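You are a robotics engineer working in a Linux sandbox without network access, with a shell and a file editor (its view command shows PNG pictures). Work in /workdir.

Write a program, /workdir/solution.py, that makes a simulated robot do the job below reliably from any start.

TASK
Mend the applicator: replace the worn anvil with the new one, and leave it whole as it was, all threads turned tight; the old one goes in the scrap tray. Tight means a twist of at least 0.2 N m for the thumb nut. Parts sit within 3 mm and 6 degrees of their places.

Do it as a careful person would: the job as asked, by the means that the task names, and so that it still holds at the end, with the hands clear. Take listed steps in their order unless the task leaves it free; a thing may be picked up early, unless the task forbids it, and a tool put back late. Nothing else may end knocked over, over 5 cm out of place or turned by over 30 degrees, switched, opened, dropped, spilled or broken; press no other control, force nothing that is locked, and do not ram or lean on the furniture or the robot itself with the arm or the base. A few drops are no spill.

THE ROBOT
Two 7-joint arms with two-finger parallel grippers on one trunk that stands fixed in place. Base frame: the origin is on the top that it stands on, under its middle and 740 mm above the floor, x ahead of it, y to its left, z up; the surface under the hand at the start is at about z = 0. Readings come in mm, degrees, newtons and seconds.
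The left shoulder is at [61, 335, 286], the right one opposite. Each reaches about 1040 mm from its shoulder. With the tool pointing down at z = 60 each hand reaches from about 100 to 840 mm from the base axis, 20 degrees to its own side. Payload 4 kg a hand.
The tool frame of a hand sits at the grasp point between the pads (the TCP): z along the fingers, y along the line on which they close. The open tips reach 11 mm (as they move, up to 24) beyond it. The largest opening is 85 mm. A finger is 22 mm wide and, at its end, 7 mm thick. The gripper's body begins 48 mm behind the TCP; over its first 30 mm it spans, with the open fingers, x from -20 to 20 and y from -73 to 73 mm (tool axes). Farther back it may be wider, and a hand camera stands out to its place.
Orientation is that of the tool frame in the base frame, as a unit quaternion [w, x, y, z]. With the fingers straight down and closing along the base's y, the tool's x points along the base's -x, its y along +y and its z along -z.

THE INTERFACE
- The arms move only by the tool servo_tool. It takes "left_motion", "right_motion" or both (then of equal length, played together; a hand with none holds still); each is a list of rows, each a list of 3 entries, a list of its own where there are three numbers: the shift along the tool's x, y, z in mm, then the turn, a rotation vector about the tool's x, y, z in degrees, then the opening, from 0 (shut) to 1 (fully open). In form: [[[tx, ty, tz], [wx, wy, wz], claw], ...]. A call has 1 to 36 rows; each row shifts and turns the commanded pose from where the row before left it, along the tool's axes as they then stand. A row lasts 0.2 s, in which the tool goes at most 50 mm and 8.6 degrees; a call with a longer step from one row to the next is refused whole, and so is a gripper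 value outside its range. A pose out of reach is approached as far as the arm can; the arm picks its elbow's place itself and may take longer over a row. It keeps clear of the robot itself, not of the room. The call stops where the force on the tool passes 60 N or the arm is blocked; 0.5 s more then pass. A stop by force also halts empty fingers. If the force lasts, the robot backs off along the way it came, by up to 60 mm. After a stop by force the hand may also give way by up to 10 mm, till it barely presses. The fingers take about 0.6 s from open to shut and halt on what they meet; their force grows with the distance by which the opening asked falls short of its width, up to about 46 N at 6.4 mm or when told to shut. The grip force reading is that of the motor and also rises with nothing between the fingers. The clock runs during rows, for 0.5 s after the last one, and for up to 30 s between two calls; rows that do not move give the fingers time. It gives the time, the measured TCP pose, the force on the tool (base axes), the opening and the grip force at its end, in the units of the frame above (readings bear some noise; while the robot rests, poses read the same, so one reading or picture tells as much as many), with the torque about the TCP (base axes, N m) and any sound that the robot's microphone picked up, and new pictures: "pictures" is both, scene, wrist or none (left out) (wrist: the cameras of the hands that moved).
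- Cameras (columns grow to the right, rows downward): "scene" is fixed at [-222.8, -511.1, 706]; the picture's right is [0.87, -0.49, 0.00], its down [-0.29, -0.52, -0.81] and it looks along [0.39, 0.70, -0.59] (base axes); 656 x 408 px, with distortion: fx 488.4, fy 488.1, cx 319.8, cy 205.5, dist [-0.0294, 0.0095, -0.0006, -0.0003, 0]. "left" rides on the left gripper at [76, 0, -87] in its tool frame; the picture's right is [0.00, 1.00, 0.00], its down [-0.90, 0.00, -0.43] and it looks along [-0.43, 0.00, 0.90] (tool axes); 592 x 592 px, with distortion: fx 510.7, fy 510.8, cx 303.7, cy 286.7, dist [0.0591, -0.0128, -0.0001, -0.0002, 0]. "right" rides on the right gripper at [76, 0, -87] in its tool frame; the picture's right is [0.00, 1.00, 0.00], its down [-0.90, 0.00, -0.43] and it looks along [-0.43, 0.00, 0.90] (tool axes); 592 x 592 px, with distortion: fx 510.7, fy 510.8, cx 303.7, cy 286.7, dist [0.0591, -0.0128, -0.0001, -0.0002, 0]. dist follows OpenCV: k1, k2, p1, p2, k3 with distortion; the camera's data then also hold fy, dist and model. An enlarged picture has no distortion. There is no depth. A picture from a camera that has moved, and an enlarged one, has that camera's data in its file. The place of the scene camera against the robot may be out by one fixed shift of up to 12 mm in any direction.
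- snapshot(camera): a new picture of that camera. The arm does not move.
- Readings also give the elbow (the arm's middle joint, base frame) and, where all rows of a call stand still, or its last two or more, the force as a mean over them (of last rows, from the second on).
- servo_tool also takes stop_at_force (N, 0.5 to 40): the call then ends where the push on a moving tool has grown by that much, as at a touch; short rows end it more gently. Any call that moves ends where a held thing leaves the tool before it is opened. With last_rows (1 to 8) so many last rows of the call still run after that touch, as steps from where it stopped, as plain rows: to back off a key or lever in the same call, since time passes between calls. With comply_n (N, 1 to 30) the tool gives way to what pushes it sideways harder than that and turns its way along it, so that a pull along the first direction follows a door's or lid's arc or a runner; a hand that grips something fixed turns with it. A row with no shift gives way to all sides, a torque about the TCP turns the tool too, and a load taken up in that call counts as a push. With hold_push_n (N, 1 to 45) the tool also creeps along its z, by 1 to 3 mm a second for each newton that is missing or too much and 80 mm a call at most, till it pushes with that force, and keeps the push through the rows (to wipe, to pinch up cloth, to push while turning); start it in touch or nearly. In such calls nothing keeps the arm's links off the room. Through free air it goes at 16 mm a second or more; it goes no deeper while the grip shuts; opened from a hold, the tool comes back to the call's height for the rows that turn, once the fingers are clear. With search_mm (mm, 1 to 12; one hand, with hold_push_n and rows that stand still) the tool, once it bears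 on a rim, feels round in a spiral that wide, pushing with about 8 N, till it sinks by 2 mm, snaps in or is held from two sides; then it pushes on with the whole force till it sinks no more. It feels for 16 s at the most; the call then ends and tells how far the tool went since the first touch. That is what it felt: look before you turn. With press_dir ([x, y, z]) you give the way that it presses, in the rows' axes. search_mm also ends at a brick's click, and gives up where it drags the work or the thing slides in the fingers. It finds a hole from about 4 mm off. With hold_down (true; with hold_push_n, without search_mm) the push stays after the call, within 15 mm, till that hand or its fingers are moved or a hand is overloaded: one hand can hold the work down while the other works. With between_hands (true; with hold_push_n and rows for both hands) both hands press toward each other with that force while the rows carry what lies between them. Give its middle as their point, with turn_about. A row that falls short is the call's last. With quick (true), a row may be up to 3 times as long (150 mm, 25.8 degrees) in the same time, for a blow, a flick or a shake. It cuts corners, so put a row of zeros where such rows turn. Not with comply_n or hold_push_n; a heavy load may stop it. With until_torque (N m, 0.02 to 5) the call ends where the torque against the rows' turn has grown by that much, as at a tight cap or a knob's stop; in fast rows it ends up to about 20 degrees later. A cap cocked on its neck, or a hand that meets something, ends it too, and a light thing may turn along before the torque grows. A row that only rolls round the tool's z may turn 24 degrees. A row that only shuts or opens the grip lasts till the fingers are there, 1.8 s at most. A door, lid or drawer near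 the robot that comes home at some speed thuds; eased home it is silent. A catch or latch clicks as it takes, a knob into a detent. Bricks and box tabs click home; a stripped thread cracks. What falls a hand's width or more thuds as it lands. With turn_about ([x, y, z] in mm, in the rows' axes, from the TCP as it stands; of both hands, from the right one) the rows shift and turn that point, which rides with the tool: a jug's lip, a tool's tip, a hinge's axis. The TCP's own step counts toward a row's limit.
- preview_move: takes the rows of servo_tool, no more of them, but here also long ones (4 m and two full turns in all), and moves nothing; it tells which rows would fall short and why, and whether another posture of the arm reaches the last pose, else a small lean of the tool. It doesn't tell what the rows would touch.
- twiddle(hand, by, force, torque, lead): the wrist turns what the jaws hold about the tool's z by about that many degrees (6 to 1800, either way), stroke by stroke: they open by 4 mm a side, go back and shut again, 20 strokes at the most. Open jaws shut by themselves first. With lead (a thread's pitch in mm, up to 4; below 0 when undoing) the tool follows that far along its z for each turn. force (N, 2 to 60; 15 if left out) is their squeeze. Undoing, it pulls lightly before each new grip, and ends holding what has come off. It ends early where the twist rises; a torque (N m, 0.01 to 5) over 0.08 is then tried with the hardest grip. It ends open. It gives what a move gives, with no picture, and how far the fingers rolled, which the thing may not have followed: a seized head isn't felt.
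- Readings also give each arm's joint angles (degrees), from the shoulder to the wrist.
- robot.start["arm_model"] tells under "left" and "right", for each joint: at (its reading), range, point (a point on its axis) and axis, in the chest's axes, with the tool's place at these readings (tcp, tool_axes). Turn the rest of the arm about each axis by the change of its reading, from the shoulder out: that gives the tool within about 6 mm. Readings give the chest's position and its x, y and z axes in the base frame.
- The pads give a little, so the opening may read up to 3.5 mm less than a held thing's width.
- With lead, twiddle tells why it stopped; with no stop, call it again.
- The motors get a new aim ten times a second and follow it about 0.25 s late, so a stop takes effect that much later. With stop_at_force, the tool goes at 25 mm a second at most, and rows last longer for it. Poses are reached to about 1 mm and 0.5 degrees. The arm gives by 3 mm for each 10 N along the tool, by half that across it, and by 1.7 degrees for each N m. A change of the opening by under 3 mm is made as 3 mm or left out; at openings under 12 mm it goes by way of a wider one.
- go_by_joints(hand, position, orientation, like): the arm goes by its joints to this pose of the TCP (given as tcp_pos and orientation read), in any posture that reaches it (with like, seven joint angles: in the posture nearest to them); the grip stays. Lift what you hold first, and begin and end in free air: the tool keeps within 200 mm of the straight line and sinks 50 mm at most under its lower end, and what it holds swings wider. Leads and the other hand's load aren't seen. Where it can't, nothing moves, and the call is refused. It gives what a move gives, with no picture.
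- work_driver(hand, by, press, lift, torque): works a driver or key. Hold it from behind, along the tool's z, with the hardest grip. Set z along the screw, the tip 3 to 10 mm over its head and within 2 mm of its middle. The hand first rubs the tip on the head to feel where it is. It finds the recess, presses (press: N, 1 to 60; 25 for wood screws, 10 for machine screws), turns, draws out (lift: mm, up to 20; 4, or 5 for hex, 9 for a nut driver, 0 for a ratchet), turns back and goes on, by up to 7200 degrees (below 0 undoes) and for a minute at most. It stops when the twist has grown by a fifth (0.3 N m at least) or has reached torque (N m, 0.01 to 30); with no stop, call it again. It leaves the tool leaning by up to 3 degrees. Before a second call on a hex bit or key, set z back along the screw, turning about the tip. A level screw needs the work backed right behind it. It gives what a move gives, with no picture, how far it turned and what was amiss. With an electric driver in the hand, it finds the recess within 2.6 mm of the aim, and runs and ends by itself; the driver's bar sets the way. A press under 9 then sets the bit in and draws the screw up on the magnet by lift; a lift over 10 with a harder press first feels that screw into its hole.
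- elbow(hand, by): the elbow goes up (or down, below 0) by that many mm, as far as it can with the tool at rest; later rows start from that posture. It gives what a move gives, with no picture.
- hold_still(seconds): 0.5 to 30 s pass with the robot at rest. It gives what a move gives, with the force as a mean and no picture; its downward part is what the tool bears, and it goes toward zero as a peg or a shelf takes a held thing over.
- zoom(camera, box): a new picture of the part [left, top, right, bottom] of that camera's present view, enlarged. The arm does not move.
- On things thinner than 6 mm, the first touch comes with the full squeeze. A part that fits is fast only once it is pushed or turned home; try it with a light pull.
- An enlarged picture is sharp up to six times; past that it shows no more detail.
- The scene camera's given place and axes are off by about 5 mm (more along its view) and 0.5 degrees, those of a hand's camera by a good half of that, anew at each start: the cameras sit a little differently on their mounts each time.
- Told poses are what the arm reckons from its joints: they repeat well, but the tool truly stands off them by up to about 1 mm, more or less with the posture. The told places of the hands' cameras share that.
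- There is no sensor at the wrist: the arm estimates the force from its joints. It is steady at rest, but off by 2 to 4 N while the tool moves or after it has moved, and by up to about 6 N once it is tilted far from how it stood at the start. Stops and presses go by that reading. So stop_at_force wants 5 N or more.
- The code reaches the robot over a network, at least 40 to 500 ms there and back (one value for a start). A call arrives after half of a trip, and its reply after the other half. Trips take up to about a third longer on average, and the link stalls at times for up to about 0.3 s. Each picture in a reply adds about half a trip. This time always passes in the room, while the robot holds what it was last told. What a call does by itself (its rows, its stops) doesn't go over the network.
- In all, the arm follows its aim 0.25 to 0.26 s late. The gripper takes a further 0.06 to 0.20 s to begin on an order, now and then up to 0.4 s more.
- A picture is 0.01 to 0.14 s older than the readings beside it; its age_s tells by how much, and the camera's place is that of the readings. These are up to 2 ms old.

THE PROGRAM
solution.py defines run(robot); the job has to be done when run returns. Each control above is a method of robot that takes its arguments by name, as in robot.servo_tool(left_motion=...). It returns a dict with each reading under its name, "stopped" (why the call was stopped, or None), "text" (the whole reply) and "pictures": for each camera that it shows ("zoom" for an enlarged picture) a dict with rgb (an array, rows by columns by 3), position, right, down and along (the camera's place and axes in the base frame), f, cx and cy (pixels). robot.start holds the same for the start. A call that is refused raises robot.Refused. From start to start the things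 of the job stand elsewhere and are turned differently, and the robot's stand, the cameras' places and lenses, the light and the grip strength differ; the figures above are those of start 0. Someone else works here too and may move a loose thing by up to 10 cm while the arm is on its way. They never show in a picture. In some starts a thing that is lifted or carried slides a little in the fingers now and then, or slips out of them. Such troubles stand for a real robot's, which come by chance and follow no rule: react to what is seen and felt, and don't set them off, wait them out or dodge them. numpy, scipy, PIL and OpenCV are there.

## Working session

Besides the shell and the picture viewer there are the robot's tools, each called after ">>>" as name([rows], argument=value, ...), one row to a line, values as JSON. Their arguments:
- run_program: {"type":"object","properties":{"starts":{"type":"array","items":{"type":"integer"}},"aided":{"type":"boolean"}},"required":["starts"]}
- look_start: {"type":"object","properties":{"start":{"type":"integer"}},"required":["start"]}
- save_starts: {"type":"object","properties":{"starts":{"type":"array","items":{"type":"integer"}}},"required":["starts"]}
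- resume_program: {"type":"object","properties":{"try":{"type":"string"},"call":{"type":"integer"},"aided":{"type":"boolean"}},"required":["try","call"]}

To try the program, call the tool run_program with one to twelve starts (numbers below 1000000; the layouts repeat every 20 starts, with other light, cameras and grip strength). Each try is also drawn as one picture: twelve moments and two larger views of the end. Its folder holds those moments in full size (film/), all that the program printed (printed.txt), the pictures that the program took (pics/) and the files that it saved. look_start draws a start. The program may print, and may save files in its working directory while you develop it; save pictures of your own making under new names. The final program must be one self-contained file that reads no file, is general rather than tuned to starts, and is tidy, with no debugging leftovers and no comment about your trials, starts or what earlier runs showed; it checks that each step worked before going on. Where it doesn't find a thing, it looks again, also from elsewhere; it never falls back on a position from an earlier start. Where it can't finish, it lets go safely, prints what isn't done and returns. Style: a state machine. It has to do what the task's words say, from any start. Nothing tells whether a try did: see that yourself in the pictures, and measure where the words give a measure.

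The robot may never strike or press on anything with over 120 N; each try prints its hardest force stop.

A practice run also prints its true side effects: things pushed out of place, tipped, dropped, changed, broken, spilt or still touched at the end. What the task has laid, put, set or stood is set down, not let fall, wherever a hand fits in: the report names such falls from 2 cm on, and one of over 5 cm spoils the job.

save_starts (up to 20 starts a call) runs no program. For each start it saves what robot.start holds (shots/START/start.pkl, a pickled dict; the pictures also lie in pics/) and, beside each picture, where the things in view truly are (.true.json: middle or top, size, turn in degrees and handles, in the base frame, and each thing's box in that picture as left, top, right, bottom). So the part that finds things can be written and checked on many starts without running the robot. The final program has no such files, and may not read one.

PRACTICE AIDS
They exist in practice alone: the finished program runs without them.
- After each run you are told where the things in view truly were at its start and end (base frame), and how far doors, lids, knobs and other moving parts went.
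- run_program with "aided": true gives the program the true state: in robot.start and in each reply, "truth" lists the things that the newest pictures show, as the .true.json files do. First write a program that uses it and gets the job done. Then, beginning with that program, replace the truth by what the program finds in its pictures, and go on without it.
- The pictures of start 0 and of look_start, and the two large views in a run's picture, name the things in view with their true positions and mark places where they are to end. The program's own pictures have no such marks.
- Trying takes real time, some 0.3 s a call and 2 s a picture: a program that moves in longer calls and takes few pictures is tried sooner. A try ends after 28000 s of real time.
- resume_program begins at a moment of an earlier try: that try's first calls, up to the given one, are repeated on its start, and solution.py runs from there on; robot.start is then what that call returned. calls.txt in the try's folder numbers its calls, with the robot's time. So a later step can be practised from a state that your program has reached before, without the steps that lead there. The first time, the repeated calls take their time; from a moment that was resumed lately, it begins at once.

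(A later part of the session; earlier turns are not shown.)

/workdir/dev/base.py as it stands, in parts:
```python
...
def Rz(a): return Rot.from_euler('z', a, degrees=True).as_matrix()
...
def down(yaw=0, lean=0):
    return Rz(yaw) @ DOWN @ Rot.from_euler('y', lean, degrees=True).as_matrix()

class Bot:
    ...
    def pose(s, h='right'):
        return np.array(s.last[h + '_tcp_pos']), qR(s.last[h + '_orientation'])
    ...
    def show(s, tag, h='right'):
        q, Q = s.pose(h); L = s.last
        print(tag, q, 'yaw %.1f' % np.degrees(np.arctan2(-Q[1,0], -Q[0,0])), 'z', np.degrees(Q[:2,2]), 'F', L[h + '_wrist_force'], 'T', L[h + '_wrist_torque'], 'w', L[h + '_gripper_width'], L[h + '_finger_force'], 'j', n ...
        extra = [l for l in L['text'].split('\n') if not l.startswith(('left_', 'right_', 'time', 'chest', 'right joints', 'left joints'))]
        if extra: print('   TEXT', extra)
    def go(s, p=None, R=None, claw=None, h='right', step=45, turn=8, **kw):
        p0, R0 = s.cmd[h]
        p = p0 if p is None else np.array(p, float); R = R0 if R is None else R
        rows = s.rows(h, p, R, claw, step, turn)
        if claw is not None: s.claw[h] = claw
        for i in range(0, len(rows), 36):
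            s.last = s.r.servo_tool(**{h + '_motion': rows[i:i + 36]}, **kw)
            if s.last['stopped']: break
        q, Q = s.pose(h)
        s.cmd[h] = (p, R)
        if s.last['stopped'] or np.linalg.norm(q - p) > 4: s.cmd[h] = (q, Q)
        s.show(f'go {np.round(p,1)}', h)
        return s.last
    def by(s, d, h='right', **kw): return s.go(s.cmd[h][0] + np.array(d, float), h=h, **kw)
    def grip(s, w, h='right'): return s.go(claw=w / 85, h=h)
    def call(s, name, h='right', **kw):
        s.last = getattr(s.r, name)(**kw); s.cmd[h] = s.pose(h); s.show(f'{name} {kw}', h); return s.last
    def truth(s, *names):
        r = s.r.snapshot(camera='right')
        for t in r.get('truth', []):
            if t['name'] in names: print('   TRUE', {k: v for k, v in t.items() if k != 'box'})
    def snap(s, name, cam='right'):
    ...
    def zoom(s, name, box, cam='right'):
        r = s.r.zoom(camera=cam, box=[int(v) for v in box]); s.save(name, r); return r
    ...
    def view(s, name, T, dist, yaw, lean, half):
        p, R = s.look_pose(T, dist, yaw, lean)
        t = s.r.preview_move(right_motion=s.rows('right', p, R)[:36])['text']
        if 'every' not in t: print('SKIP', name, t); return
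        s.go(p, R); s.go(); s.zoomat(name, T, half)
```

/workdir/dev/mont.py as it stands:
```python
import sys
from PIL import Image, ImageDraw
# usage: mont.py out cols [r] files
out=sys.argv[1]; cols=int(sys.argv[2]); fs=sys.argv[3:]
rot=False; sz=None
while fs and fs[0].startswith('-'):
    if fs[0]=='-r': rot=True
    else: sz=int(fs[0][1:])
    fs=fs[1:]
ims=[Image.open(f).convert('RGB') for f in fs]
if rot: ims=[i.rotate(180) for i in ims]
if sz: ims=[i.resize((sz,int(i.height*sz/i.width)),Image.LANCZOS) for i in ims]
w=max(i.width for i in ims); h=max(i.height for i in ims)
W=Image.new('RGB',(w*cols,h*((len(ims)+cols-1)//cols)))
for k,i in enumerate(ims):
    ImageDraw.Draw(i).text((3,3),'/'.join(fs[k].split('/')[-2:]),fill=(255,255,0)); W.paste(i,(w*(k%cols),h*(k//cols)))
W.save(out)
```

View /workdir/runs/006_start0/film.png

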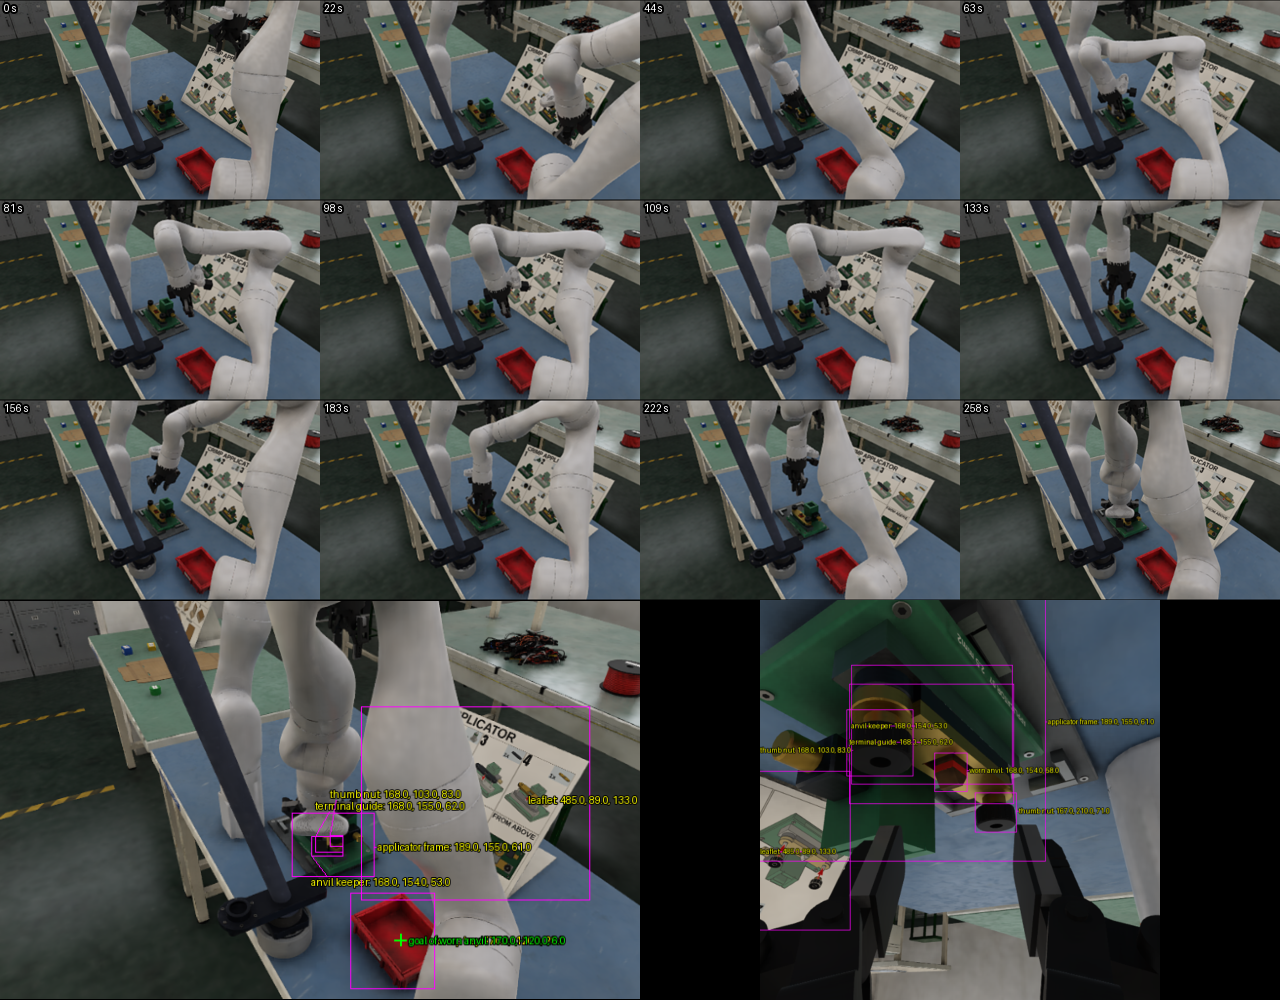

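```bash
cd /workdir && python3 - <<'EOF'
s=open('dev/base.py').read()
s=s.replace("        s.show(f'go {np.round(p,1)}', h)\n","        s.show(f'go {np.round(p,1)}', h)\n        if s.last['stopped'] and 'stop_at_force' not in kw or np.linalg.norm(q - p) > 8 and not s.last['stopped']: raise RuntimeError('stop')\n")
s=s.replace("s.last = getattr(s.r, name)(**kw); s.cmd[h] = s.pose(h);","s.last = getattr(s.r, name)(**kw); s.cmd[h] = s.pose(h);")
s=s.replace("s.show(f'go {np.round(p,1)}', h)","s.show('go', h)")
s=s.replace("if t['name'] in names: print('   TRUE', {k: v for k, v in t.items() if k != 'box'})","if t['name'] in names: print('   TRUE', t['name'], t['centre'], t['yaw'], t['tilt'], t['foot_top_z'])")
s=s.replace("if not l.startswith(('left_',","if not l.startswith(('stopped in', 'left_',")
open('dev/base.py','w').write(s)
EOF
cat dev/base.py > solution.py; cat >> solution.py <<'EOF'
def Rax(ax, a): return Rot.from_euler(ax, a, degrees=True).as_matrix()
def turn_to(b, yaw):
    y0 = b.yaw
    n = int(np.ceil(abs(yaw - y0) / 24))
    if n:
        b.last = b.r.servo_tool(right_motion=[[[0, 0, 0], [0, 0, -(yaw - y0) / n], b.claw['right']]] * n)
    b.yaw = yaw; b.cmd['right'] = (b.cmd['right'][0], down(yaw)); b.show('turn')
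def run(robot):
    b = Bot(robot); t0 = time.time()
    F = np.array([190., 200, 0])
    b.go(F + [17, 0, 300], down(-90), claw=40/85)
    b.go(F + [17, 0, 142])
    b.grip(0); b.zoom('ram_grip', [50, 50, 550, 550])
    b.by([0, 0, 65], step=20); b.truth('applicator ram')
    b.zoom('ram_up', [50, 50, 550, 550])
    Rl = Rz(-90) @ Rax('y', -32) @ down(-90)
    b.go([270, 0, 200], down(-180), step=40)
    b.go([300, -130, 150], Rl, step=40)
    b.go([300, -130, 86], step=30)
    b.by([0, 0, -15], stop_at_force=6, step=3)
    b.truth('applicator ram')
    b.grip(45); b.by(-40 * Rl[:, 2]); b.truth('applicator ram')
    b.go([270, 0, 190], down(-130))
    for k, (dy, park) in enumerate([(-54, [150, 30]), (54, [200, 30])]):
        N = F + [-22, dy, 0]
        b.go(b.cmd['right'][0] * [1, 1, 0] + [0, 0, 170], down(-130)); b.yaw = -130
        b.go(N + [0, 0, 170], claw=34/85)
        b.go(N + [0, 0, 91])
        for sgn in (1, -1):
            print(robot.preview_move(right_motion=[[[0, 0, 0], [0, 0, 10 * sgn], 0.4]] * 20)['text'])
        lo, hi = (-235, 25) if k == 0 else (-235, -105)
        turn_to(b, lo)
        n = int(np.ceil((hi - lo) / 24)); a = (hi - lo) / n; done = 0
        while done < 5.9 * 360:
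            c = 22 / 85; o = 33 / 85
            rows = [[[0, 0, 0], [0, 0, 0], c]] + [[[0, 0, 0], [0, 0, -a], c]] * n + [[[0, 0, 0], [0, 0, 0], o]] + [[[0, 0, -1.25 * (hi - lo) / 360], [0, 0, 0], o]] + [[[0, 0, 0], [0, 0, a], o]] * n
            b.last = robot.servo_tool(right_motion=rows); b.show('stroke'); done += hi - lo
            if b.last['stopped']: return
            b.cmd['right'] = (b.cmd['right'][0] + [0, 0, 1.25 * (hi - lo) / 360], b.cmd['right'][1])
            if k == 0: b.truth('thumb nut')
        b.truth('thumb nut')
        turn_to(b, -130)
        b.grip(0); r = b.by([0, 0, 15], stop_at_force=10, step=5)
        b.zoom(f'nut_up{k}', [150, 150, 450, 450]); b.truth('thumb nut')
        if r['stopped']: return
        b.go(N + [0, 0, 150]); b.go(park + [150], down(-90), step=40); b.go(park + [38]); b.by([0, 0, -10], stop_at_force=6, step=3)
        b.grip(40); b.by([0, 0, 100]); b.truth('thumb nut')
        print('real', time.time() - t0)
    b.go([200, 100, 220])
    for i, (yaw, lean) in enumerate([(-90, 20), (-130, 0), (20, 0)]):
        b.view(f'guidev{i}', F + [-15, 0, 55], 260, yaw, lean, 85)
    for name, tn, z, park in (('guide', 'terminal guide', 50, [270, -8]), ('keeper', 'anvil keeper', 40, [330, -8])):
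        G = F + [-22, -38, 0]
        b.go([200, 120, 200], down(-90))
        b.go(G + [0, 0, 160], claw=40/85)
        b.go(G + [0, 0, z + 44]); b.by([0, 0, -19.5], stop_at_force=8, step=5)
        b.zoom(name + '_pre', [0, 0, 591, 591])
        b.grip(0); b.zoom(name + '_grip', [0, 0, 591, 591])
        r = b.by([0, 0, 40], step=8, stop_at_force=12); b.truth(tn); b.zoom(name + '_up', [0, 0, 591, 591])
        if r['stopped']: return
        b.go(G + [0, 0, 145]); b.go(park + [145], step=40); b.go(park + [32]); b.by([0, 0, -15], stop_at_force=6, step=3); b.truth(tn)
        b.grip(45); b.by([0, 0, 120]); b.truth(tn)
        b.go([200, 100, 220])
        for i, (yaw, lean) in enumerate([(-90, 20), (-130, 0), (20, 0)]):
            b.view(f'after{name}{i}', F + [-15, 0, 50], 250, yaw, lean, 85)
    b.go(F + [-22, 0, 180], down(0), claw=30/85)
    b.go(F + [-22, 0, 72]); b.zoom('anvil_pre', [100, 100, 500, 500]); b.grip(0); b.by([0, 0, 30], step=8, stop_at_force=12); b.zoom('anvil_up', [100, 100, 500, 500]); b.truth('worn anvil')
    b.by([0, 0, 70]); b.go([200, -15, 150], down(-90)); b.go([200, -15, 50]); b.by([0, 0, -15], stop_at_force=6, step=3); b.grip(40); b.by([0, 0, 120]); b.truth('worn anvil')
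    for i, (yaw, lean) in enumerate([(-90, 0), (-150, -20), (-30, -20)]):
        b.view(f'anvilv{i}', [200, -15, 20], 220, yaw, lean, 35)
    b.go([250, 0, 200], down(-90))
    for i, (yaw, lean) in enumerate([(-90, 10), (-130, 0), (-30, -10)]):
        b.view(f'platesv{i}', [300, 30, 5], 260, yaw, lean, 80)
    b.view('nutsv', [175, 30, 10], 240, -90, -10, 45)
    b.go([220, 100, 220], down(-90))
    for i, (yaw, lean) in enumerate([(-90, 20), (-130, 0), (-180, 10), (-90, 0), (20, 0), (40, -30)]):
        b.view(f'empty{i}', F + [-5, 0, 55], 250, yaw, lean, 85)
    print('real', time.time() - t0)
EOF
```

```text
(no output)
```

>>> run_program(starts=[0], aided=true)

```text
start 0: the program ran to its end; ended at 220 s after 82 calls; force stops 0; side effects: ap nut0 is still touched; picture: runs/007_start0/film.png
truly, at the start (base frame, mm): anvil keeper middle [168.0, 200.0, 45.0], turned -90.0 degrees; terminal guide middle [168.0, 200.0, 54.0], turned -90.0 degrees; applicator ram middle [197.0, 200.0, 92.0], turned -90.0 degrees; thumb nut middle [168.0, 254.0, 68.0], turned -90.0 degrees; thumb nut middle [168.0, 146.0, 68.0], turned -90.0 degrees; worn anvil middle [168.0, 200.0, 50.0], turned -90.0 degrees; scrap tray top [170.0, -120.0, 6.0], turned -90.0 degrees; leaflet middle [485.0, 89.0, 133.0], turned -81.0 degrees; applicator frame middle [190.0, 200.0, 53.0], turned -90.0 degrees; scrap tray middle [170.0, -120.0, 20.0], turned -90.0 degrees
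truly, at the end (base frame, mm): anvil keeper middle [168.0, 200.0, 45.0], turned -90.0 degrees; terminal guide middle [168.0, 200.0, 54.0], turned -90.0 degrees; applicator ram middle [300.0, -149.0, 32.0], turned -179.0 degrees; thumb nut middle [168.0, 254.0, 76.0], turned -93.0 degrees; thumb nut middle [150.0, 30.0, 11.0], turned 117.0 degrees; worn anvil middle [168.0, 200.0, 50.0], turned -90.0 degrees; scrap tray top [170.0, -120.0, 6.0], turned -90.0 degrees; applicator frame middle [190.0, 200.0, 53.0], turned -90.0 degrees; leaflet middle [485.0, 89.0, 133.0], turned -81.0 degrees; scrap tray middle [170.0, -120.0, 20.0], turned -90.0 degrees
-43   71 -107] stop None t 165.2
stroke [168.2 253.5  95.2] yaw 124.7 z [0.   0.26] F [0.9, -0.2, -0.1] T [0.06, 0.2, 0.15] w 32.8 0.0 j [ 103   57   50   72  -43   70 -107] stop None t 170.0
stroke [167.7 253.8  95.5] yaw 124.8 z [-0.1   0.05] F [0.6, 0.1, 0.1] T [0.02, 0.24, 0.18] w 32.8 0.1 j [ 103   57   50   71  -43   71 -107] stop None t 174.9
stroke [168.3 253.3  96. ] yaw 125.0 z [-0.3   0.16] F [-0.8, -0.1, 0.3] T [0.05, -0.15, 0.16] w 32.8 0.0 j [ 103   57   51   72  -44   71 -107] stop None t 179.8
stroke [167.8 254.   96.8] yaw 125.0 z [-0.15  0.21] F [0.1, -0.2, -0.8] T [0.03, 0.09, -0.08] w 32.8 0.1 j [ 103   57   51   71  -43   71 -107] stop None t 184.5
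stroke [168.1 253.5  96.3] yaw 124.7 z [-0.15  0.21] F [0.4, -0.4, 0.3] T [-0.11, 0.21, 0.05] w 33.2 0.1 j [ 103   57   50   71  -43   71 -107] stop None t 189.3
stroke [167.8 254.1  97. ] yaw 124.8 z [-0.2   0.36] F [-0.7, -0.6, -0.5] T [0.1, 0.03, 0.26] w 33.2 0.1 j [ 103   57   51   72  -44   71 -107] stop None t 194.1
stroke [168.1 253.7  97.5] yaw 125.0 z [-0.15  0.21] F [-0.6, 1.1, -0.5] T [-0.15, 0.17, 0.21] w 32.8 0.0 j [ 103   57   51   71  -43   71 -107] stop None t 199.1
stroke [167.6 253.8  98.3] yaw 125.0 z [-0.15  0.21] F [1.2, -0.3, 0.5] T [0.14, 0.06, 0.19] w 32.8 0.3 j [ 103   56   51   71  -43   71 -107] stop None t 204.4
stroke [168.6 253.4  98.4] yaw 125.1 z [-0.31  0.16] F [-0.3, 0.0, -0.1] T [-0.02, 0.07, 0.09] w 32.8 0.1 j [ 102   56   50   71  -43   71 -107] stop None t 209.5
stroke [167.5 254.4  99.5] yaw 124.8 z [0.05 0.1 ] F [-1.0, 1.0, 0.6] T [-0.29, -0.03, 0.09] w 32.8 0.1 j [ 103   56   50   71  -43   71 -107] stop None t 214.3
   TRUE thumb nut [168.0, 254.0, 76.0] -93.0 0 [65.0, 86.0]
   TRUE thumb nut [150.0, 30.0, 11.0] 117.0 0 [0.0, 21.0]
turn [166.8 253.6  99. ] yaw -130.2 z [ 0.15 -0.06] F [1.7, 0.3, -0.3] T [-0.06, 0.38, 0.02] w 32.8 0.0 j [ 65  53 -31  69  27  65 -47] stop None t 217.3
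go [167.2 253.5  99.3] yaw -130.2 z [ 0.15 -0.06] F [2.0, -0.2, 0.1] T [-0.06, 0.34, 0.08] w 25.6 45.9 j [ 65  53 -31  69  27  65 -47] stop None t 218.4
go [167.2 253.5  99.3] yaw -130.1 z [0.1  0.05] F [1.5, 0.5, -0.5] T [-0.06, 0.3, 0.07] w 25.6 45.6 j [ 65  53 -30  69  27  64 -47] stop stopped in row 3 (right hand): the force on the tool changed by as much as was asked; the commanded pose now lies on the row's line, as far along as the tool got t 219.7
   TRUE thumb nut [168.0, 254.0, 76.0] -93.0 0 [65.0, 86.0]
   TRUE thumb nut [150.0, 30.0, 11.0] 117.0 0 [0.0, 21.0]
```

```bash
cd /workdir; sed -e 's/: the force on the tool changed.*got//' runs/007_start0/printed.txt | grep -v "254.0, 68.0" | cut -c1-170 | sed -n 5,62p; tail -4 runs/007_start0/calls.txt
```

```text
   TRUE applicator ram [198.0, 200.0, 156.0] -90.0 1 [110.0, 203.0]
go [269.4  -0.  199.6] yaw -179.9 z [ 0.11 -0.34] F [0.4, 0.1, -4.7] T [-0.01, 0.29, 0.17] w 18.0 45.8 j [ 91  22  44 107 -17  58 -39] stop None t 11.4
go [ 300.2 -130.4  149.6] yaw -180.0 z [  0.   -30.28] F [1.0, 0.4, -4.3] T [0.07, 0.19, 0.16] w 18.0 46.3 j [ 87  38  47 107  -4  68 -40] stop None t 12.8
go [ 300. -130.   85.] yaw -180.0 z [  0.   -30.28] F [1.4, 0.4, -3.3] T [0.24, 0.33, -0.06] w 18.0 45.3 j [ 84  45  43 109  -8  59 -40] stop None t 14.1
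go [ 300.2 -129.4   79.8] yaw 180.0 z [ -0.11 -30.4 ] F [1.4, 1.2, -3.5] T [-0.05, 0.2, -0.01] w 18.0 45.8 j [ 84  46  42 109  -8  59 -40] stop stopped in row 4 (right ha
   TRUE applicator ram [300.0, -149.0, 32.0] -180.0 32 [-26.0, 91.0]
go [ 300.3 -129.3   79.9] yaw 180.0 z [ -0.11 -30.4 ] F [1.6, 0.8, 0.7] T [-0.05, 0.18, -0.07] w 45.2 0.1 j [ 84  46  42 109  -8  59 -40] stop None t 17.1
go [ 299.8 -108.3  114.1] yaw -179.9 z [ -0.08 -30.28] F [1.0, 1.4, 0.1] T [-0.25, 0.14, -0.19] w 45.2 0.0 j [ 86  43  43 105  -7  66 -41] stop None t 17.9
   TRUE applicator ram [300.0, -149.0, 32.0] -179.0 32 [-27.0, 91.0]
go [269.5  -0.3 191.1] yaw -129.7 z [0.21 0.1 ] F [1.3, -1.0, 0.9] T [0.27, 0.25, 0.08] w 45.2 0.1 j [ 77  19  25 108 -10  55   3] stop None t 20.5
go [269.4  -0.7 170.5] yaw -129.8 z [0.1  0.05] F [1.2, -0.7, 2.4] T [-0.02, 0.27, 0.28] w 45.2 0.1 j [ 77  21  26 110 -12  51   5] stop None t 21.4
go [168.4 145.3 170.5] yaw -129.8 z [0.1  0.05] F [-0.2, 0.6, 0.0] T [-0.18, 0.18, -0.06] w 34.4 0.0 j [ 92  32  24  91 -14  60 -14] stop None t 23.6
go [167.4 145.9  91.8] yaw -129.8 z [0.21 0.1 ] F [0.6, -0.2, 0.5] T [0.01, 0.1, 0.09] w 34.4 0.1 j [ 90  39  20  96 -17  48 -12] stop None t 25.5
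right hand would fall short: row 19, 20 (row 19: the arm would meet the robot's body; short by 0.0 mm and 6.0 degrees; another posture of the arm reaches the last pose)
every row is in reach
turn [167.7 145.9  91.1] yaw 124.9 z [ 0.1  -0.05] F [0.2, -0.1, 0.2] T [0.08, 0.09, 0.14] w 34.4 0.1 j [108  47  52  97 -42  58 -96] stop None t 28.1
stroke [167.2 146.   92.4] yaw 124.7 z [0.06 0.36] F [0.0, -0.2, -0.4] T [0.07, 0.02, 0.07] w 32.8 0.1 j [108  47  52  97 -43  58 -96] stop None t 37.1
   TRUE thumb nut [168.0, 146.0, 69.0] 170.0 0 [59.0, 80.0]
stroke [167.8 146.4  93.7] yaw 124.6 z [-0.1   0.05] F [-0.8, 0.8, 0.8] T [-0.2, -0.16, 0.11] w 33.2 0.0 j [108  47  52  96 -42  58 -97] stop None t 45.9
   TRUE thumb nut [168.0, 146.0, 70.0] 67.0 0 [60.0, 81.0]
stroke [167.5 146.7  94.2] yaw 125.0 z [ 0. -0.] F [0.8, -0.5, 0.5] T [0.1, 0.21, 0.1] w 32.8 0.0 j [107  46  50  96 -40  58 -98] stop None t 55.0
   TRUE thumb nut [168.0, 146.0, 71.0] -33.0 0 [61.0, 82.0]
stroke [167.2 146.1  95.3] yaw 125.0 z [0.   0.26] F [-0.2, -0.5, 0.9] T [-0.08, 0.16, 0.1] w 32.8 0.1 j [108  46  51  97 -42  58 -97] stop None t 64.0
   TRUE thumb nut [168.0, 146.0, 72.0] -138.0 0 [62.0, 83.0]
stroke [167.3 146.3  95.5] yaw 124.9 z [0.16 0.3 ] F [1.0, -0.7, -0.4] T [0.05, 0.26, -0.14] w 32.8 0.1 j [108  47  53  97 -43  58 -96] stop None t 73.0
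   TRUE thumb nut [168.0, 146.0, 73.0] 121.0 0 [62.0, 83.0]
stroke [168.1 146.3  96.6] yaw 124.8 z [0.21 0.15] F [-1.1, -0.6, 0.0] T [0.04, 0.0, 0.2] w 32.8 0.1 j [109  47  53  97 -43  59 -96] stop None t 82.0
   TRUE thumb nut [168.0, 146.0, 74.0] 20.0 0 [63.0, 84.0]
stroke [167.6 145.9  97.9] yaw 124.6 z [ 0.36 -0.06] F [0.5, -0.4, 0.8] T [0.0, 0.12, 0.13] w 32.8 0.0 j [109  46  53  96 -42  59 -97] stop None t 90.9
   TRUE thumb nut [168.0, 146.0, 75.0] -81.0 0 [64.0, 85.0]
stroke [167.6 146.2  98.9] yaw 124.7 z [ 0.26 -0.  ] F [0.2, -0.2, 0.0] T [0.05, 0.18, 0.02] w 32.8 0.1 j [108  46  51  96 -41  58 -98] stop None t 99.8
   TRUE thumb nut [168.0, 146.0, 76.0] 177.0 0 [65.0, 86.0]
stroke [167.  145.8  99.2] yaw 124.7 z [0.21 0.15] F [1.3, -0.3, -0.9] T [0.04, 0.47, 0.01] w 32.8 0.1 j [109  46  53  97 -42  59 -97] stop None t 109.0
   TRUE thumb nut [168.0, 146.0, 76.0] 78.0 0 [65.0, 86.0]
   TRUE thumb nut [168.0, 146.0, 76.0] 78.0 0 [65.0, 86.0]
turn [168.7 146.4  99.9] yaw -129.8 z [0.11 0.3 ] F [0.4, -0.1, -0.1] T [0.13, 0.12, 0.14] w 32.8 0.1 j [ 59  41 -29  94  24  51 -47] stop None t 111.7
go [167.6 146.   99.7] yaw -129.9 z [0.11 0.3 ] F [0.7, -1.0, 0.5] T [0.24, 0.2, 0.13] w 26.0 46.2 j [ 59  41 -29  94  24  51 -48] stop None t 113.0
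go [167.5 145.9 115.4] yaw -129.9 z [0.01 0.26] F [0.2, -0.4, -0.2] T [0.02, 0.29, 0.0] w 26.0 45.9 j [ 59  40 -30  94  23  53 -47] stop None t 114.3
   TRUE thumb nut [168.0, 146.0, 91.0] 78.0 0 [81.0, 102.0]
go [167.4 146.  150.6] yaw -129.9 z [0.06 0.41] F [1.1, -0.5, -0.2] T [0.0, 0.1, 0.11] w 26.0 45.3 j [ 58  37 -31  91  21  58 -45] stop None t 115.9
go [148.9  29.6 150.7] yaw -90.2 z [0.08 0.08] F [0.5, 0.2, 1.0] T [-0.23, 0.26, 0.06] w 26.0 46.1 j [ 44  27 -44 113  25  49 -12] stop None t 117.8
go [149.5  30.2  38.2] yaw -90.0 z [0.16 0.16] F [0.1, 0.1, 0.3] T [-0.02, 0.21, 0.21] w 26.0 46.1 j [ 54  39 -32 120  40  32 -25] stop None t 119.1
go [149.8  30.1  34.3] yaw -90.0 z [0.24 0.08] F [0.1, 0.5, 0.7] T [-0.23, 0.18, 0.3] w 26.0 45.3 j [ 54  40 -31 120  40  31 -25] stop stopped in row 4 (right hand) t 120
go [149.8  30.2  34.2] yaw -90.0 z [0.24 0.08] F [0.1, 0.8, 0.3] T [-0.22, 0.18, 0.29] w 40.0 0.0 j [ 54  40 -31 120  41  31 -25] stop None t 121.7
go [149.2  29.9 134.1] yaw -90.0 z [0.32 0.32] F [-0.1, -0.5, -0.8] T [0.04, 0.11, 0.27] w 40.0 0.1 j [ 45  29 -43 115  27  47 -14] stop None t 123.0
   TRUE thumb nut [150.0, 30.0, 11.0] 117.0 0 [0.0, 21.0]
real 310.29885244369507
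go [149.5  30.4 169.4] yaw -130.2 z [0. 0.] F [0.7, 0.6, 0.9] T [-0.05, 0.31, -0.08] w 40.0 0.1 j [ 50  23 -35 111  16  51 -43] stop None t 125.1
go [167.6 254.  168.8] yaw -130.1 z [-0.06 -0.41] F [-0.2, -0.5, -1.2] T [0.08, 0.0, 0.02] w 34.0 0.1 j [ 66  49 -29  63  22  74 -43] stop None t 126.8
go [167.3 254.1  90.3] yaw -130.1 z [ 0.05 -0.1 ] F [-0.4, -0.2, 1.5] T [-0.12, 0.01, 0.06] w 34.0 0.1 j [ 67  53 -27  69  24  63 -45] stop None t 127.9
right hand would fall short: row 18, 19, 20 (row 18: the arm would meet the robot's body; short by 0.0 mm and 6.0 degrees; another posture of the arm reaches the last pos
right hand would fall short: row 6, 7, 8, 9, 10, 11, 12, 13, 14, 15, 16, 17, 18, 19, 20 (row 6: the arm would meet the other arm; short by 0.0 mm and 8.0 degrees; another
turn [168.4 253.   91.2] yaw 125.3 z [-0.15  0.21] F [0.5, -0.9, 0.5] T [0.08, 0.31, 0.09] w 34.0 0.2 j [ 103   57   50   72  -44   70 -106] stop None t 131.1
stroke [168.  253.8  91.6] yaw 124.7 z [ 0. -0.] F [-0.4, 0.4, 0.6] T [-0.07, 0.03, 0.2] w 32.8 0.1 j [ 103   57   50   72  -43   70 -107] stop None t 135.9
stroke [167.6 254.1  92. ] yaw 125.0 z [-0.15  0.21] F [1.3, 0.2, 1.0] T [0.01, 0.31, 0.06] w 33.2 0.0 j [ 103   57   50   72  -44   70 -107] stop None t 140.8
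stroke [168.1 253.8  92.3] yaw 125.0 z [-0.15  0.21] F [0.1, -0.2, 0.1] T [-0.19, 0.06, 0.13] w 32.8 0.0 j [ 103   57   51   72  -44   70 -107] stop None t 145.7
stroke [167.9 253.2  92.7] yaw 124.8 z [-0.15  0.21] F [0.5, 0.5, -1.0] T [-0.07, 0.06, 0.17] w 32.8 0.1 j [ 103   57   51   72  -44   70 -107] stop None t 150.4
stroke [167.8 253.5  93.4] yaw 125.0 z [-0.05  0.15] F [0.1, -0.4, 0.5] T [0.15, 0.16, 0.11] w 32.8 0.1 j [ 103   57   50   72  -43   70 -107] stop None t 155.4
79 218.4 s servo_tool
80 219.7 s servo_tool
81 219.8 s zoom
82 220.2 s snapshot
```

```bash
cd /workdir && cat dev/base.py > solution.py; cat >> solution.py <<'EOF'
def Rax(ax, a): return Rot.from_euler(ax, a, degrees=True).as_matrix()
def turn_to(b, yaw, **kw):
    y0 = b.yaw
    n = int(np.ceil(abs(yaw - y0) / 24))
    if n:
        b.last = b.r.servo_tool(right_motion=[[[0, 0, 0], [0, 0, -(yaw - y0) / n], b.claw['right']]] * n, **kw)
    b.yaw = yaw; b.cmd['right'] = (b.cmd['right'][0], down(yaw)); b.show('turn')
def run(robot):
    b = Bot(robot); t0 = time.time()
    F = np.array([190., 200, 0]); N = F + [-22, 54, 0]; b.yaw = -130
    b.grip(33); b.go(N + [0, 0, 99], down(-130)); turn_to(b, -235); b.grip(22); turn_to(b, -105)
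    b.grip(0); r = b.by([0, 0, 15], stop_at_force=10, step=5)
    if r['stopped']: return
    park = [200, 30]
    b.go(N + [0, 0, 150]); b.go(park + [150], down(-90), step=40); b.go(park + [38]); b.by([0, 0, -10], stop_at_force=6, step=3)
    b.grip(40); b.by([0, 0, 100]); b.truth('thumb nut')
    b.go([200, 100, 220])
    for i, (yaw, lean) in enumerate([(-90, 20), (-130, 0), (20, 0)]):
        b.view(f'guidev{i}', F + [-15, 0, 55], 260, yaw, lean, 85)
    G = F + [-22, -38, 0]
    plates = (('guide', 'terminal guide', 50, [270, -8]), ('keeper', 'anvil keeper', 40, [330, -8]))
    for name, tn, z, park in plates:
        b.go([200, 120, 200], down(-90))
        b.go(G + [0, 0, 160], claw=40/85)
        b.go(G + [0, 0, z + 44]); b.by([0, 0, -19.5], stop_at_force=8, step=5)
        b.zoom(name + '_pre', [0, 0, 591, 591])
        b.grip(0); b.zoom(name + '_grip', [0, 0, 591, 591])
        r = b.by([0, 0, 40], step=8, stop_at_force=14); b.truth(tn); b.zoom(name + '_up', [0, 0, 591, 591])
        if r['stopped']: return
        b.go(G + [0, 0, 145]); b.go(park + [145], step=40); b.go(park + [32]); b.by([0, 0, -15], stop_at_force=6, step=3); b.truth(tn)
        b.grip(45); b.by([0, 0, 120]); b.truth(tn)
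        b.go([200, 100, 220])
        for i, (yaw, lean) in enumerate([(-90, 20), (-130, 0), (20, 0)]):
            b.view(f'after{name}{i}', F + [-15, 0, 50], 250, yaw, lean, 85)
    b.go(F + [-22, 0, 180], down(0), claw=30/85)
    b.go(F + [-22, 0, 72]); b.zoom('anvil_pre', [100, 100, 500, 500]); b.grip(0); b.by([0, 0, 30], step=8, stop_at_force=12); b.zoom('anvil_up', [100, 100, 500, 500]); b.truth('worn anvil')
    b.by([0, 0, 70]); b.go([200, -15, 150], down(-90)); b.go([200, -15, 50]); b.by([0, 0, -15], stop_at_force=6, step=3); pa = b.cmd['right'][0]; b.grip(30); b.by([0, 0, 120]); b.truth('worn anvil')
    for i, (yaw, lean) in enumerate([(-90, 0), (-150, -20), (-30, -20)]):
        b.view(f'anvilv{i}', [200, -15, 20], 220, yaw, lean, 35)
    b.go([250, 0, 200], down(-90))
    for i, (yaw, lean) in enumerate([(-90, 10), (-130, 0), (-30, -10)]):
        b.view(f'platesv{i}', [300, 30, 5], 260, yaw, lean, 80)
    b.view('nutsv', [175, 30, 10], 240, -90, -10, 45)
    b.view('newv', [56, 75, 20], 260, -170, 0, 35)
    b.go([220, 100, 220], down(-90))
    for i, (yaw, lean) in enumerate([(-90, 20), (-130, 0), (-180, 10), (-90, 0), (20, 0), (40, -30)]):
        b.view(f'empty{i}', F + [-5, 0, 55], 250, yaw, lean, 85)
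    print('real', time.time() - t0)
    b.go([200, 100, 200], down(-90)); b.go([200, -15, 150]); b.go([200, -15, 44]); b.grip(0); b.by([0, 0, 110])
    b.go(F + [-22, 0, 150], down(0)); b.go(F + [-22, 0, 90]); b.zoom('anvil_in', [100, 100, 500, 500])
    for off in ([1.5, 0, 0], [0, 1.5, 0], [0, 0, 0]):
        b.go(F + [-22, 0, 88] + off); b.by([0, 0, -22], stop_at_force=8, step=3); b.truth('worn anvil')
    b.grip(30); b.by([0, 0, 100]); b.truth('worn anvil')
    for name, tn, z, park in plates[::-1]:
        b.go(park + [150], down(-90), claw=45/85); b.go(park + [24.5]); b.grip(0); b.by([0, 0, 120]); b.go(G + [0, 0, 145]); b.go(G + [0, 0, 102]); b.zoom(name + '_in', [0, 0, 591, 591])
        for off in ([1.5, 0, 0], [0, 1.5, 0], [0, 0, 0]):
            b.go(G + [0, 0, 102] + off, step=10); b.by([0, 0, -45], stop_at_force=8, step=3); b.truth(tn)
        b.grip(40); b.by([0, 0, 90]); b.truth(tn)
    N = F + [-22, -54, 0]
    b.go([150, 30, 150], down(-90), claw=40/85); b.go([150, 30, 33]); b.grip(0); b.by([0, 0, 110]); b.go(N + [0, 0, 143]); b.go(N + [0, 0, 112]); b.zoom('nut_in', [150, 150, 450, 450])
    b.by([0, 0, -20], stop_at_force=6, step=3); b.truth('thumb nut'); b.yaw = -90
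    b.grip(33); turn_to(b, 25)
    for i in range(11):
        b.grip(22); b.by([0, 0, -0.9]); turn_to(b, -235, until_torque=0.25); b.truth('thumb nut')
        if b.last['stopped']: break
        b.grip(33); turn_to(b, 25)
    b.call('twiddle', hand='right', by=200, force=30, lead=1.25, torque=0.35); b.truth('thumb nut')
    print('real', time.time() - t0)
EOF
```

```text
(no output)
```

>>> resume_program(try="007_start0", call=82, aided=true)

```text
start 0: the program crashed; ended at 417 s after 168 calls; force stops 1, the hardest at 60 N; side effects: ap worn is still touched; ap keeper is still touched; picture: runs/008_start0/film.png
truly, at the start (base frame, mm): anvil keeper middle [168.0, 200.0, 45.0], turned -90.0 degrees; terminal guide middle [168.0, 200.0, 54.0], turned -90.0 degrees; applicator ram middle [197.0, 200.0, 92.0], turned -90.0 degrees; thumb nut middle [168.0, 254.0, 68.0], turned -90.0 degrees; thumb nut middle [168.0, 146.0, 68.0], turned -90.0 degrees; worn anvil middle [168.0, 200.0, 50.0], turned -90.0 degrees; scrap tray top [170.0, -120.0, 6.0], turned -90.0 degrees; leaflet middle [485.0, 89.0, 133.0], turned -81.0 degrees; applicator frame middle [190.0, 200.0, 53.0], turned -90.0 degrees; scrap tray middle [170.0, -120.0, 20.0], turned -90.0 degrees
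truly, at the end (base frame, mm): anvil keeper middle [171.0, 200.0, 77.0], turned -89.0 degrees; terminal guide middle [269.0, 31.0, 8.0], turned -90.0 degrees; applicator ram middle [300.0, -149.0, 32.0], turned -179.0 degrees; thumb nut middle [201.0, 29.0, 11.0], turned 52.0 degrees; thumb nut middle [150.0, 30.0, 11.0], turned 117.0 degrees; worn anvil middle [171.0, 201.0, 82.0], turned -90.0 degrees; scrap tray top [170.0, -120.0, 6.0], turned -90.0 degrees; applicator frame middle [190.0, 200.0, 53.0], turned -90.0 degrees; leaflet middle [485.0, 89.0, 133.0], turned -81.0 degrees; scrap tray middle [170.0, -120.0, 20.0], turned -90.0 degrees
.8 194.8] yaw 20.0 z [0.32 0.17] F [0.0, -0.1, 0.0] T [0.22, 0.02, 0.08] w 30.0 0.0 j [ 48  53 -69  78  49  82  85] stop None t 399.5
go [112.4 137.  159.9] yaw 40.1 z [22.04 18.64] F [-0.1, -0.2, -1.2] T [-0.03, -0.16, 0.1] w 30.0 0.0 j [ 59  40 -62 115  78  66  58] stop None t 401.9
go [112.3 137.3 160. ] yaw 40.1 z [22.08 18.54] F [-0.6, -0.4, -1.2] T [-0.01, -0.22, 0.07] w 30.0 0.0 j [ 59  40 -62 115  77  66  58] stop None t 402.8
real 311.3215444087982
go [201.8  99.5 200.8] yaw -90.3 z [-0.08  0.24] F [0.1, 0.0, -0.6] T [-0.05, 0.11, 0.16] w 30.0 0.1 j [ 40  34 -51  94  29  66  -8] stop None t 407.2
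go [201.9 -15.7 150.5] yaw -90.2 z [0.08 0.24] F [-0.4, 0.2, 0.8] T [0.02, 0.16, 0.07] w 30.0 0.1 j [ 26  27 -54 118  29  49  -6] stop None t 408.4
go [201.8 -15.1  45.5] yaw -90.2 z [-0.08  0.08] F [0.8, -0.4, 2.0] T [0.07, 0.29, 0.2] w 30.0 0.2 j [ 39  38 -38 124  45  32 -20] stop None t 409.7
go [199.8 -14.7  46.1] yaw -90.2 z [-0.08  0.08] F [-2.6, 0.2, 4.8] T [0.1, 0.26, 0.07] w 14.0 45.8 j [ 39  38 -38 124  45  32 -20] stop None t 411.2
go [201.3 -16.5 154.6] yaw -90.2 z [0.   0.16] F [0.1, -0.1, -3.1] T [-0.21, 0.13, 0.14] w 14.0 45.6 j [ 25  27 -54 117  29  50  -6] stop None t 412.5
go [169.3 199.4 151.4] yaw -0.0 z [0.11 0.23] F [0.5, -0.4, -2.9] T [0.07, 0.1, 0.1] w 14.0 46.3 j [ 48  55 -65  79  50  76  66] stop None t 415.7
go [169.9 200.8 106.6] yaw -0.0 z [0.11 0.11] F [-0.8, -0.4, -2.0] T [0.04, 0.02, 0.25] w 14.0 45.4 j [ 48  59 -63  81  54  72  64] stop stopped in row 2 (right hand): the force on the tool passed its limit at 60 N (the readings are from after the stop); the commanded pose is now the measured one t 417.0
   TEXT ['stops so far: 1, the hardest at 60 N']
Traceback (most recent call last):
  File "solution.py", line 129, in run
    b.go(F + [-22, 0, 150], down(0)); b.go(F + [-22, 0, 90]); b.zoom('anvil_in', [100, 100, 500, 500])
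                                      ~~~~^^^^^^^^^^^^^^^^^^
  File "solution.py", line 48, in go
    if s.last['stopped'] and 'stop_at_force' not in kw or np.linalg.norm(q - p) > 8 and not s.last['stopped']: raise RuntimeError('stop')
                                                                                                               ^^^^^^^^^^^^^^^^^^^^^^^^^^
RuntimeError: stop
```

```bash
cd /workdir; sed -e 's/: the force on the tool changed.*got//' -e 's/ T \[[^]]*\]//' -e 's/ j \[[^]]*\]//' runs/008_start0/printed.txt | cut -c1-150 | sed -n 1,100p | grep -v "^go.*stop None" ; R=runs/008_start0; ls $R/*.png | tr '\n' ' '; python3 dev/mont.py pics/a.png 3 -r -440 $R/guide_pre_zoom.png $R/guide_up_zoom.png $R/keeper_pre_zoom.png $R/keeper_up_zoom.png $R/anvil_pre_zoom.png $R/anvil_up_zoom.png $R/afterguide1_zoom.png $R/afterkeeper1_zoom.png $R/platesv0_zoom.png
```

```text
turn [169.1 253.5  99.5] yaw 125.1 z [-0.36 -0.2 ] F [0.2, 0.2, -0.3] w 33.6 0.0 stop None t 225.0
turn [168.6 254.9  99.9] yaw -104.5 z [-0.3  0.2] F [-2.0, 0.7, -0.6] w 25.6 20.7 stop None t 228.5
go [201.5  31.   33.8] yaw -89.8 z [-0.08 -0.24] F [-1.1, 0.4, 1.1] w 25.6 45.1 stop stopped in row 4 (right hand) t 237.5
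   TRUE thumb nut [201.0, 29.0, 11.0] 52.0 0 [0.0, 21.0]
   TRUE thumb nut [150.0, 30.0, 11.0] 117.0 0 [0.0, 21.0]
   TRUE terminal guide [168.0, 200.0, 94.0] -90.0 0 [90.0, 98.0]
go [268.5  -9.2  26.6] yaw -90.0 z [-0.16  0.81] F [-0.3, -0.6, 0.4] w 32.0 45.8 stop stopped in row 4 (right hand) t 272.4
   TRUE terminal guide [269.0, 31.0, 8.0] -90.0 4 [0.0, 17.0]
   TRUE terminal guide [269.0, 31.0, 8.0] -90.0 4 [0.0, 17.0]
go [168.4 162.4  78.6] yaw -90.4 z [-0.16 -0.49] F [0.0, -0.8, 0.3] w 40.4 0.0 stop stopped in row 3 (right hand) t 296.6
   TRUE anvil keeper [168.0, 200.0, 45.0] -90.0 0 [40.0, 50.0]
go [330.7  -7.   24.3] yaw -90.4 z [-0.16 -0.49] F [0.4, -0.8, 1.0] w 0.0 33.4 stop stopped in row 5 (right hand) t 309.3
   TRUE anvil keeper [168.0, 200.0, 45.0] -90.0 0 [40.0, 50.0]
   TRUE anvil keeper [168.0, 200.0, 45.0] -90.0 0 [40.0, 50.0]
   TRUE worn anvil [168.0, 199.0, 76.0] -90.0 0 [54.0, 97.0]
go [198.3 -15.   46.3] yaw -90.0 z [ 0.08 -0.24] F [0.2, 0.7, -3.2] w 14.0 46.0 stop stopped in row 3 (right hand) t 340.9
   TRUE worn anvil [199.0, -16.0, 22.0] 180.0 0 [0.0, 43.0]
runs/008_start0/afterguide0_zoom.png runs/008_start0/afterguide1_zoom.png runs/008_start0/afterguide2_zoom.png runs/008_start0/afterkeeper0_zoom.png runs/008_start0/afterkeeper1_zoom.png runs/008_start0/afterkeeper2_zoom.png runs/008_start0/anvil_pre_zoom.png runs/008_start0/anvil_up_zoom.png runs/008_start0/anvilv0_zoom.png runs/008_start0/anvilv1_zoom.png runs/008_start0/anvilv2_zoom.png runs/008_start0/empty0_zoom.png runs/008_start0/empty1_zoom.png runs/008_start0/empty2_zoom.png runs/008_start0/empty3_zoom.png runs/008_start0/empty4_zoom.png runs/008_start0/empty5_zoom.png runs/008_start0/film.png runs/008_start0/guide_grip_zoom.png runs/008_start0/guide_pre_zoom.png runs/008_start0/guide_up_zoom.png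 runs/008_start0/guidev0_zoom.png runs/008_start0/guidev1_zoom.png runs/008_start0/guidev2_zoom.png runs/008_start0/keeper_grip_zoom.png runs/008_start0/keeper_pre_zoom.png runs/008_start0/keeper_up_zoom.png runs/008_start0/newv_zoom.png runs/008_start0/nutsv_zoom.png runs/008_start0/platesv0_zoom.png runs/008_start0/platesv1_zoom.png runs/008_start0/platesv2_zoom.png 
```

View /workdir/pics/a.png

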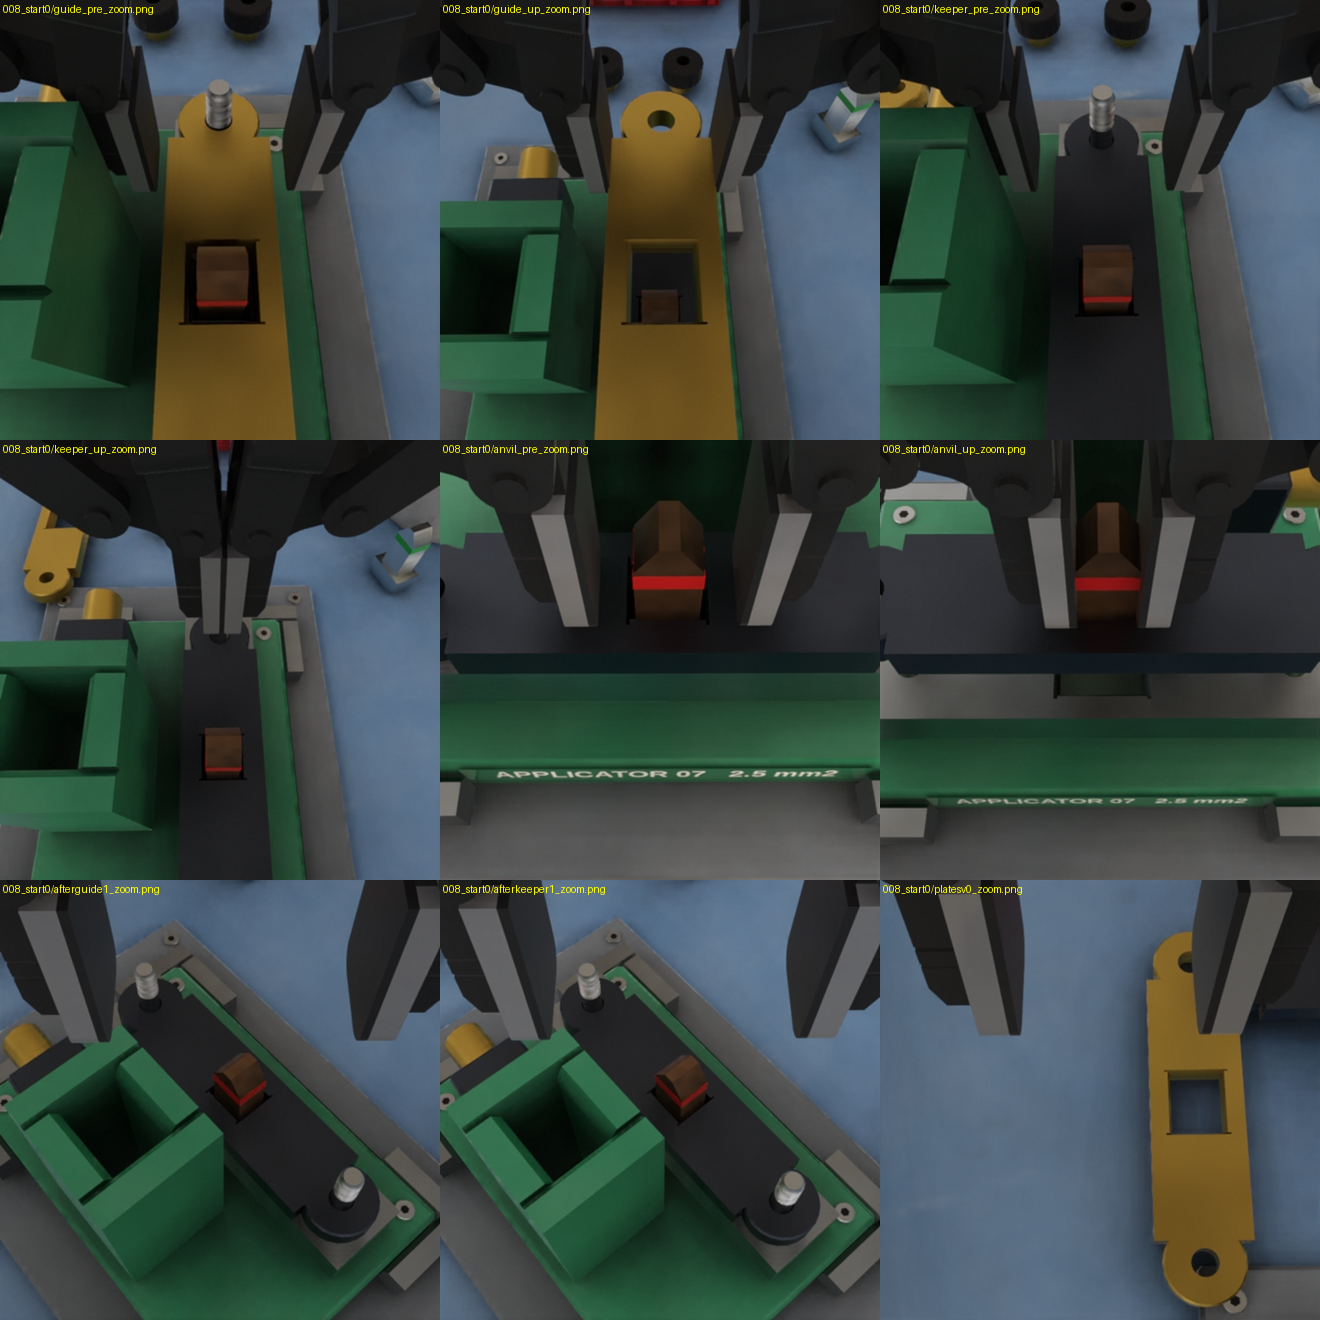

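```bash
cd /workdir; R=runs/008_start0; python3 dev/mont.py pics/a.png 2 -r $R/empty0_zoom.png $R/empty2_zoom.png $R/empty4_zoom.png $R/empty5_zoom.png; python3 dev/mont.py pics/b.png 3 -r -440 $R/newv_zoom.png $R/nutsv_zoom.png $R/anvilv1_zoom.png
```

```text
(no output)
```

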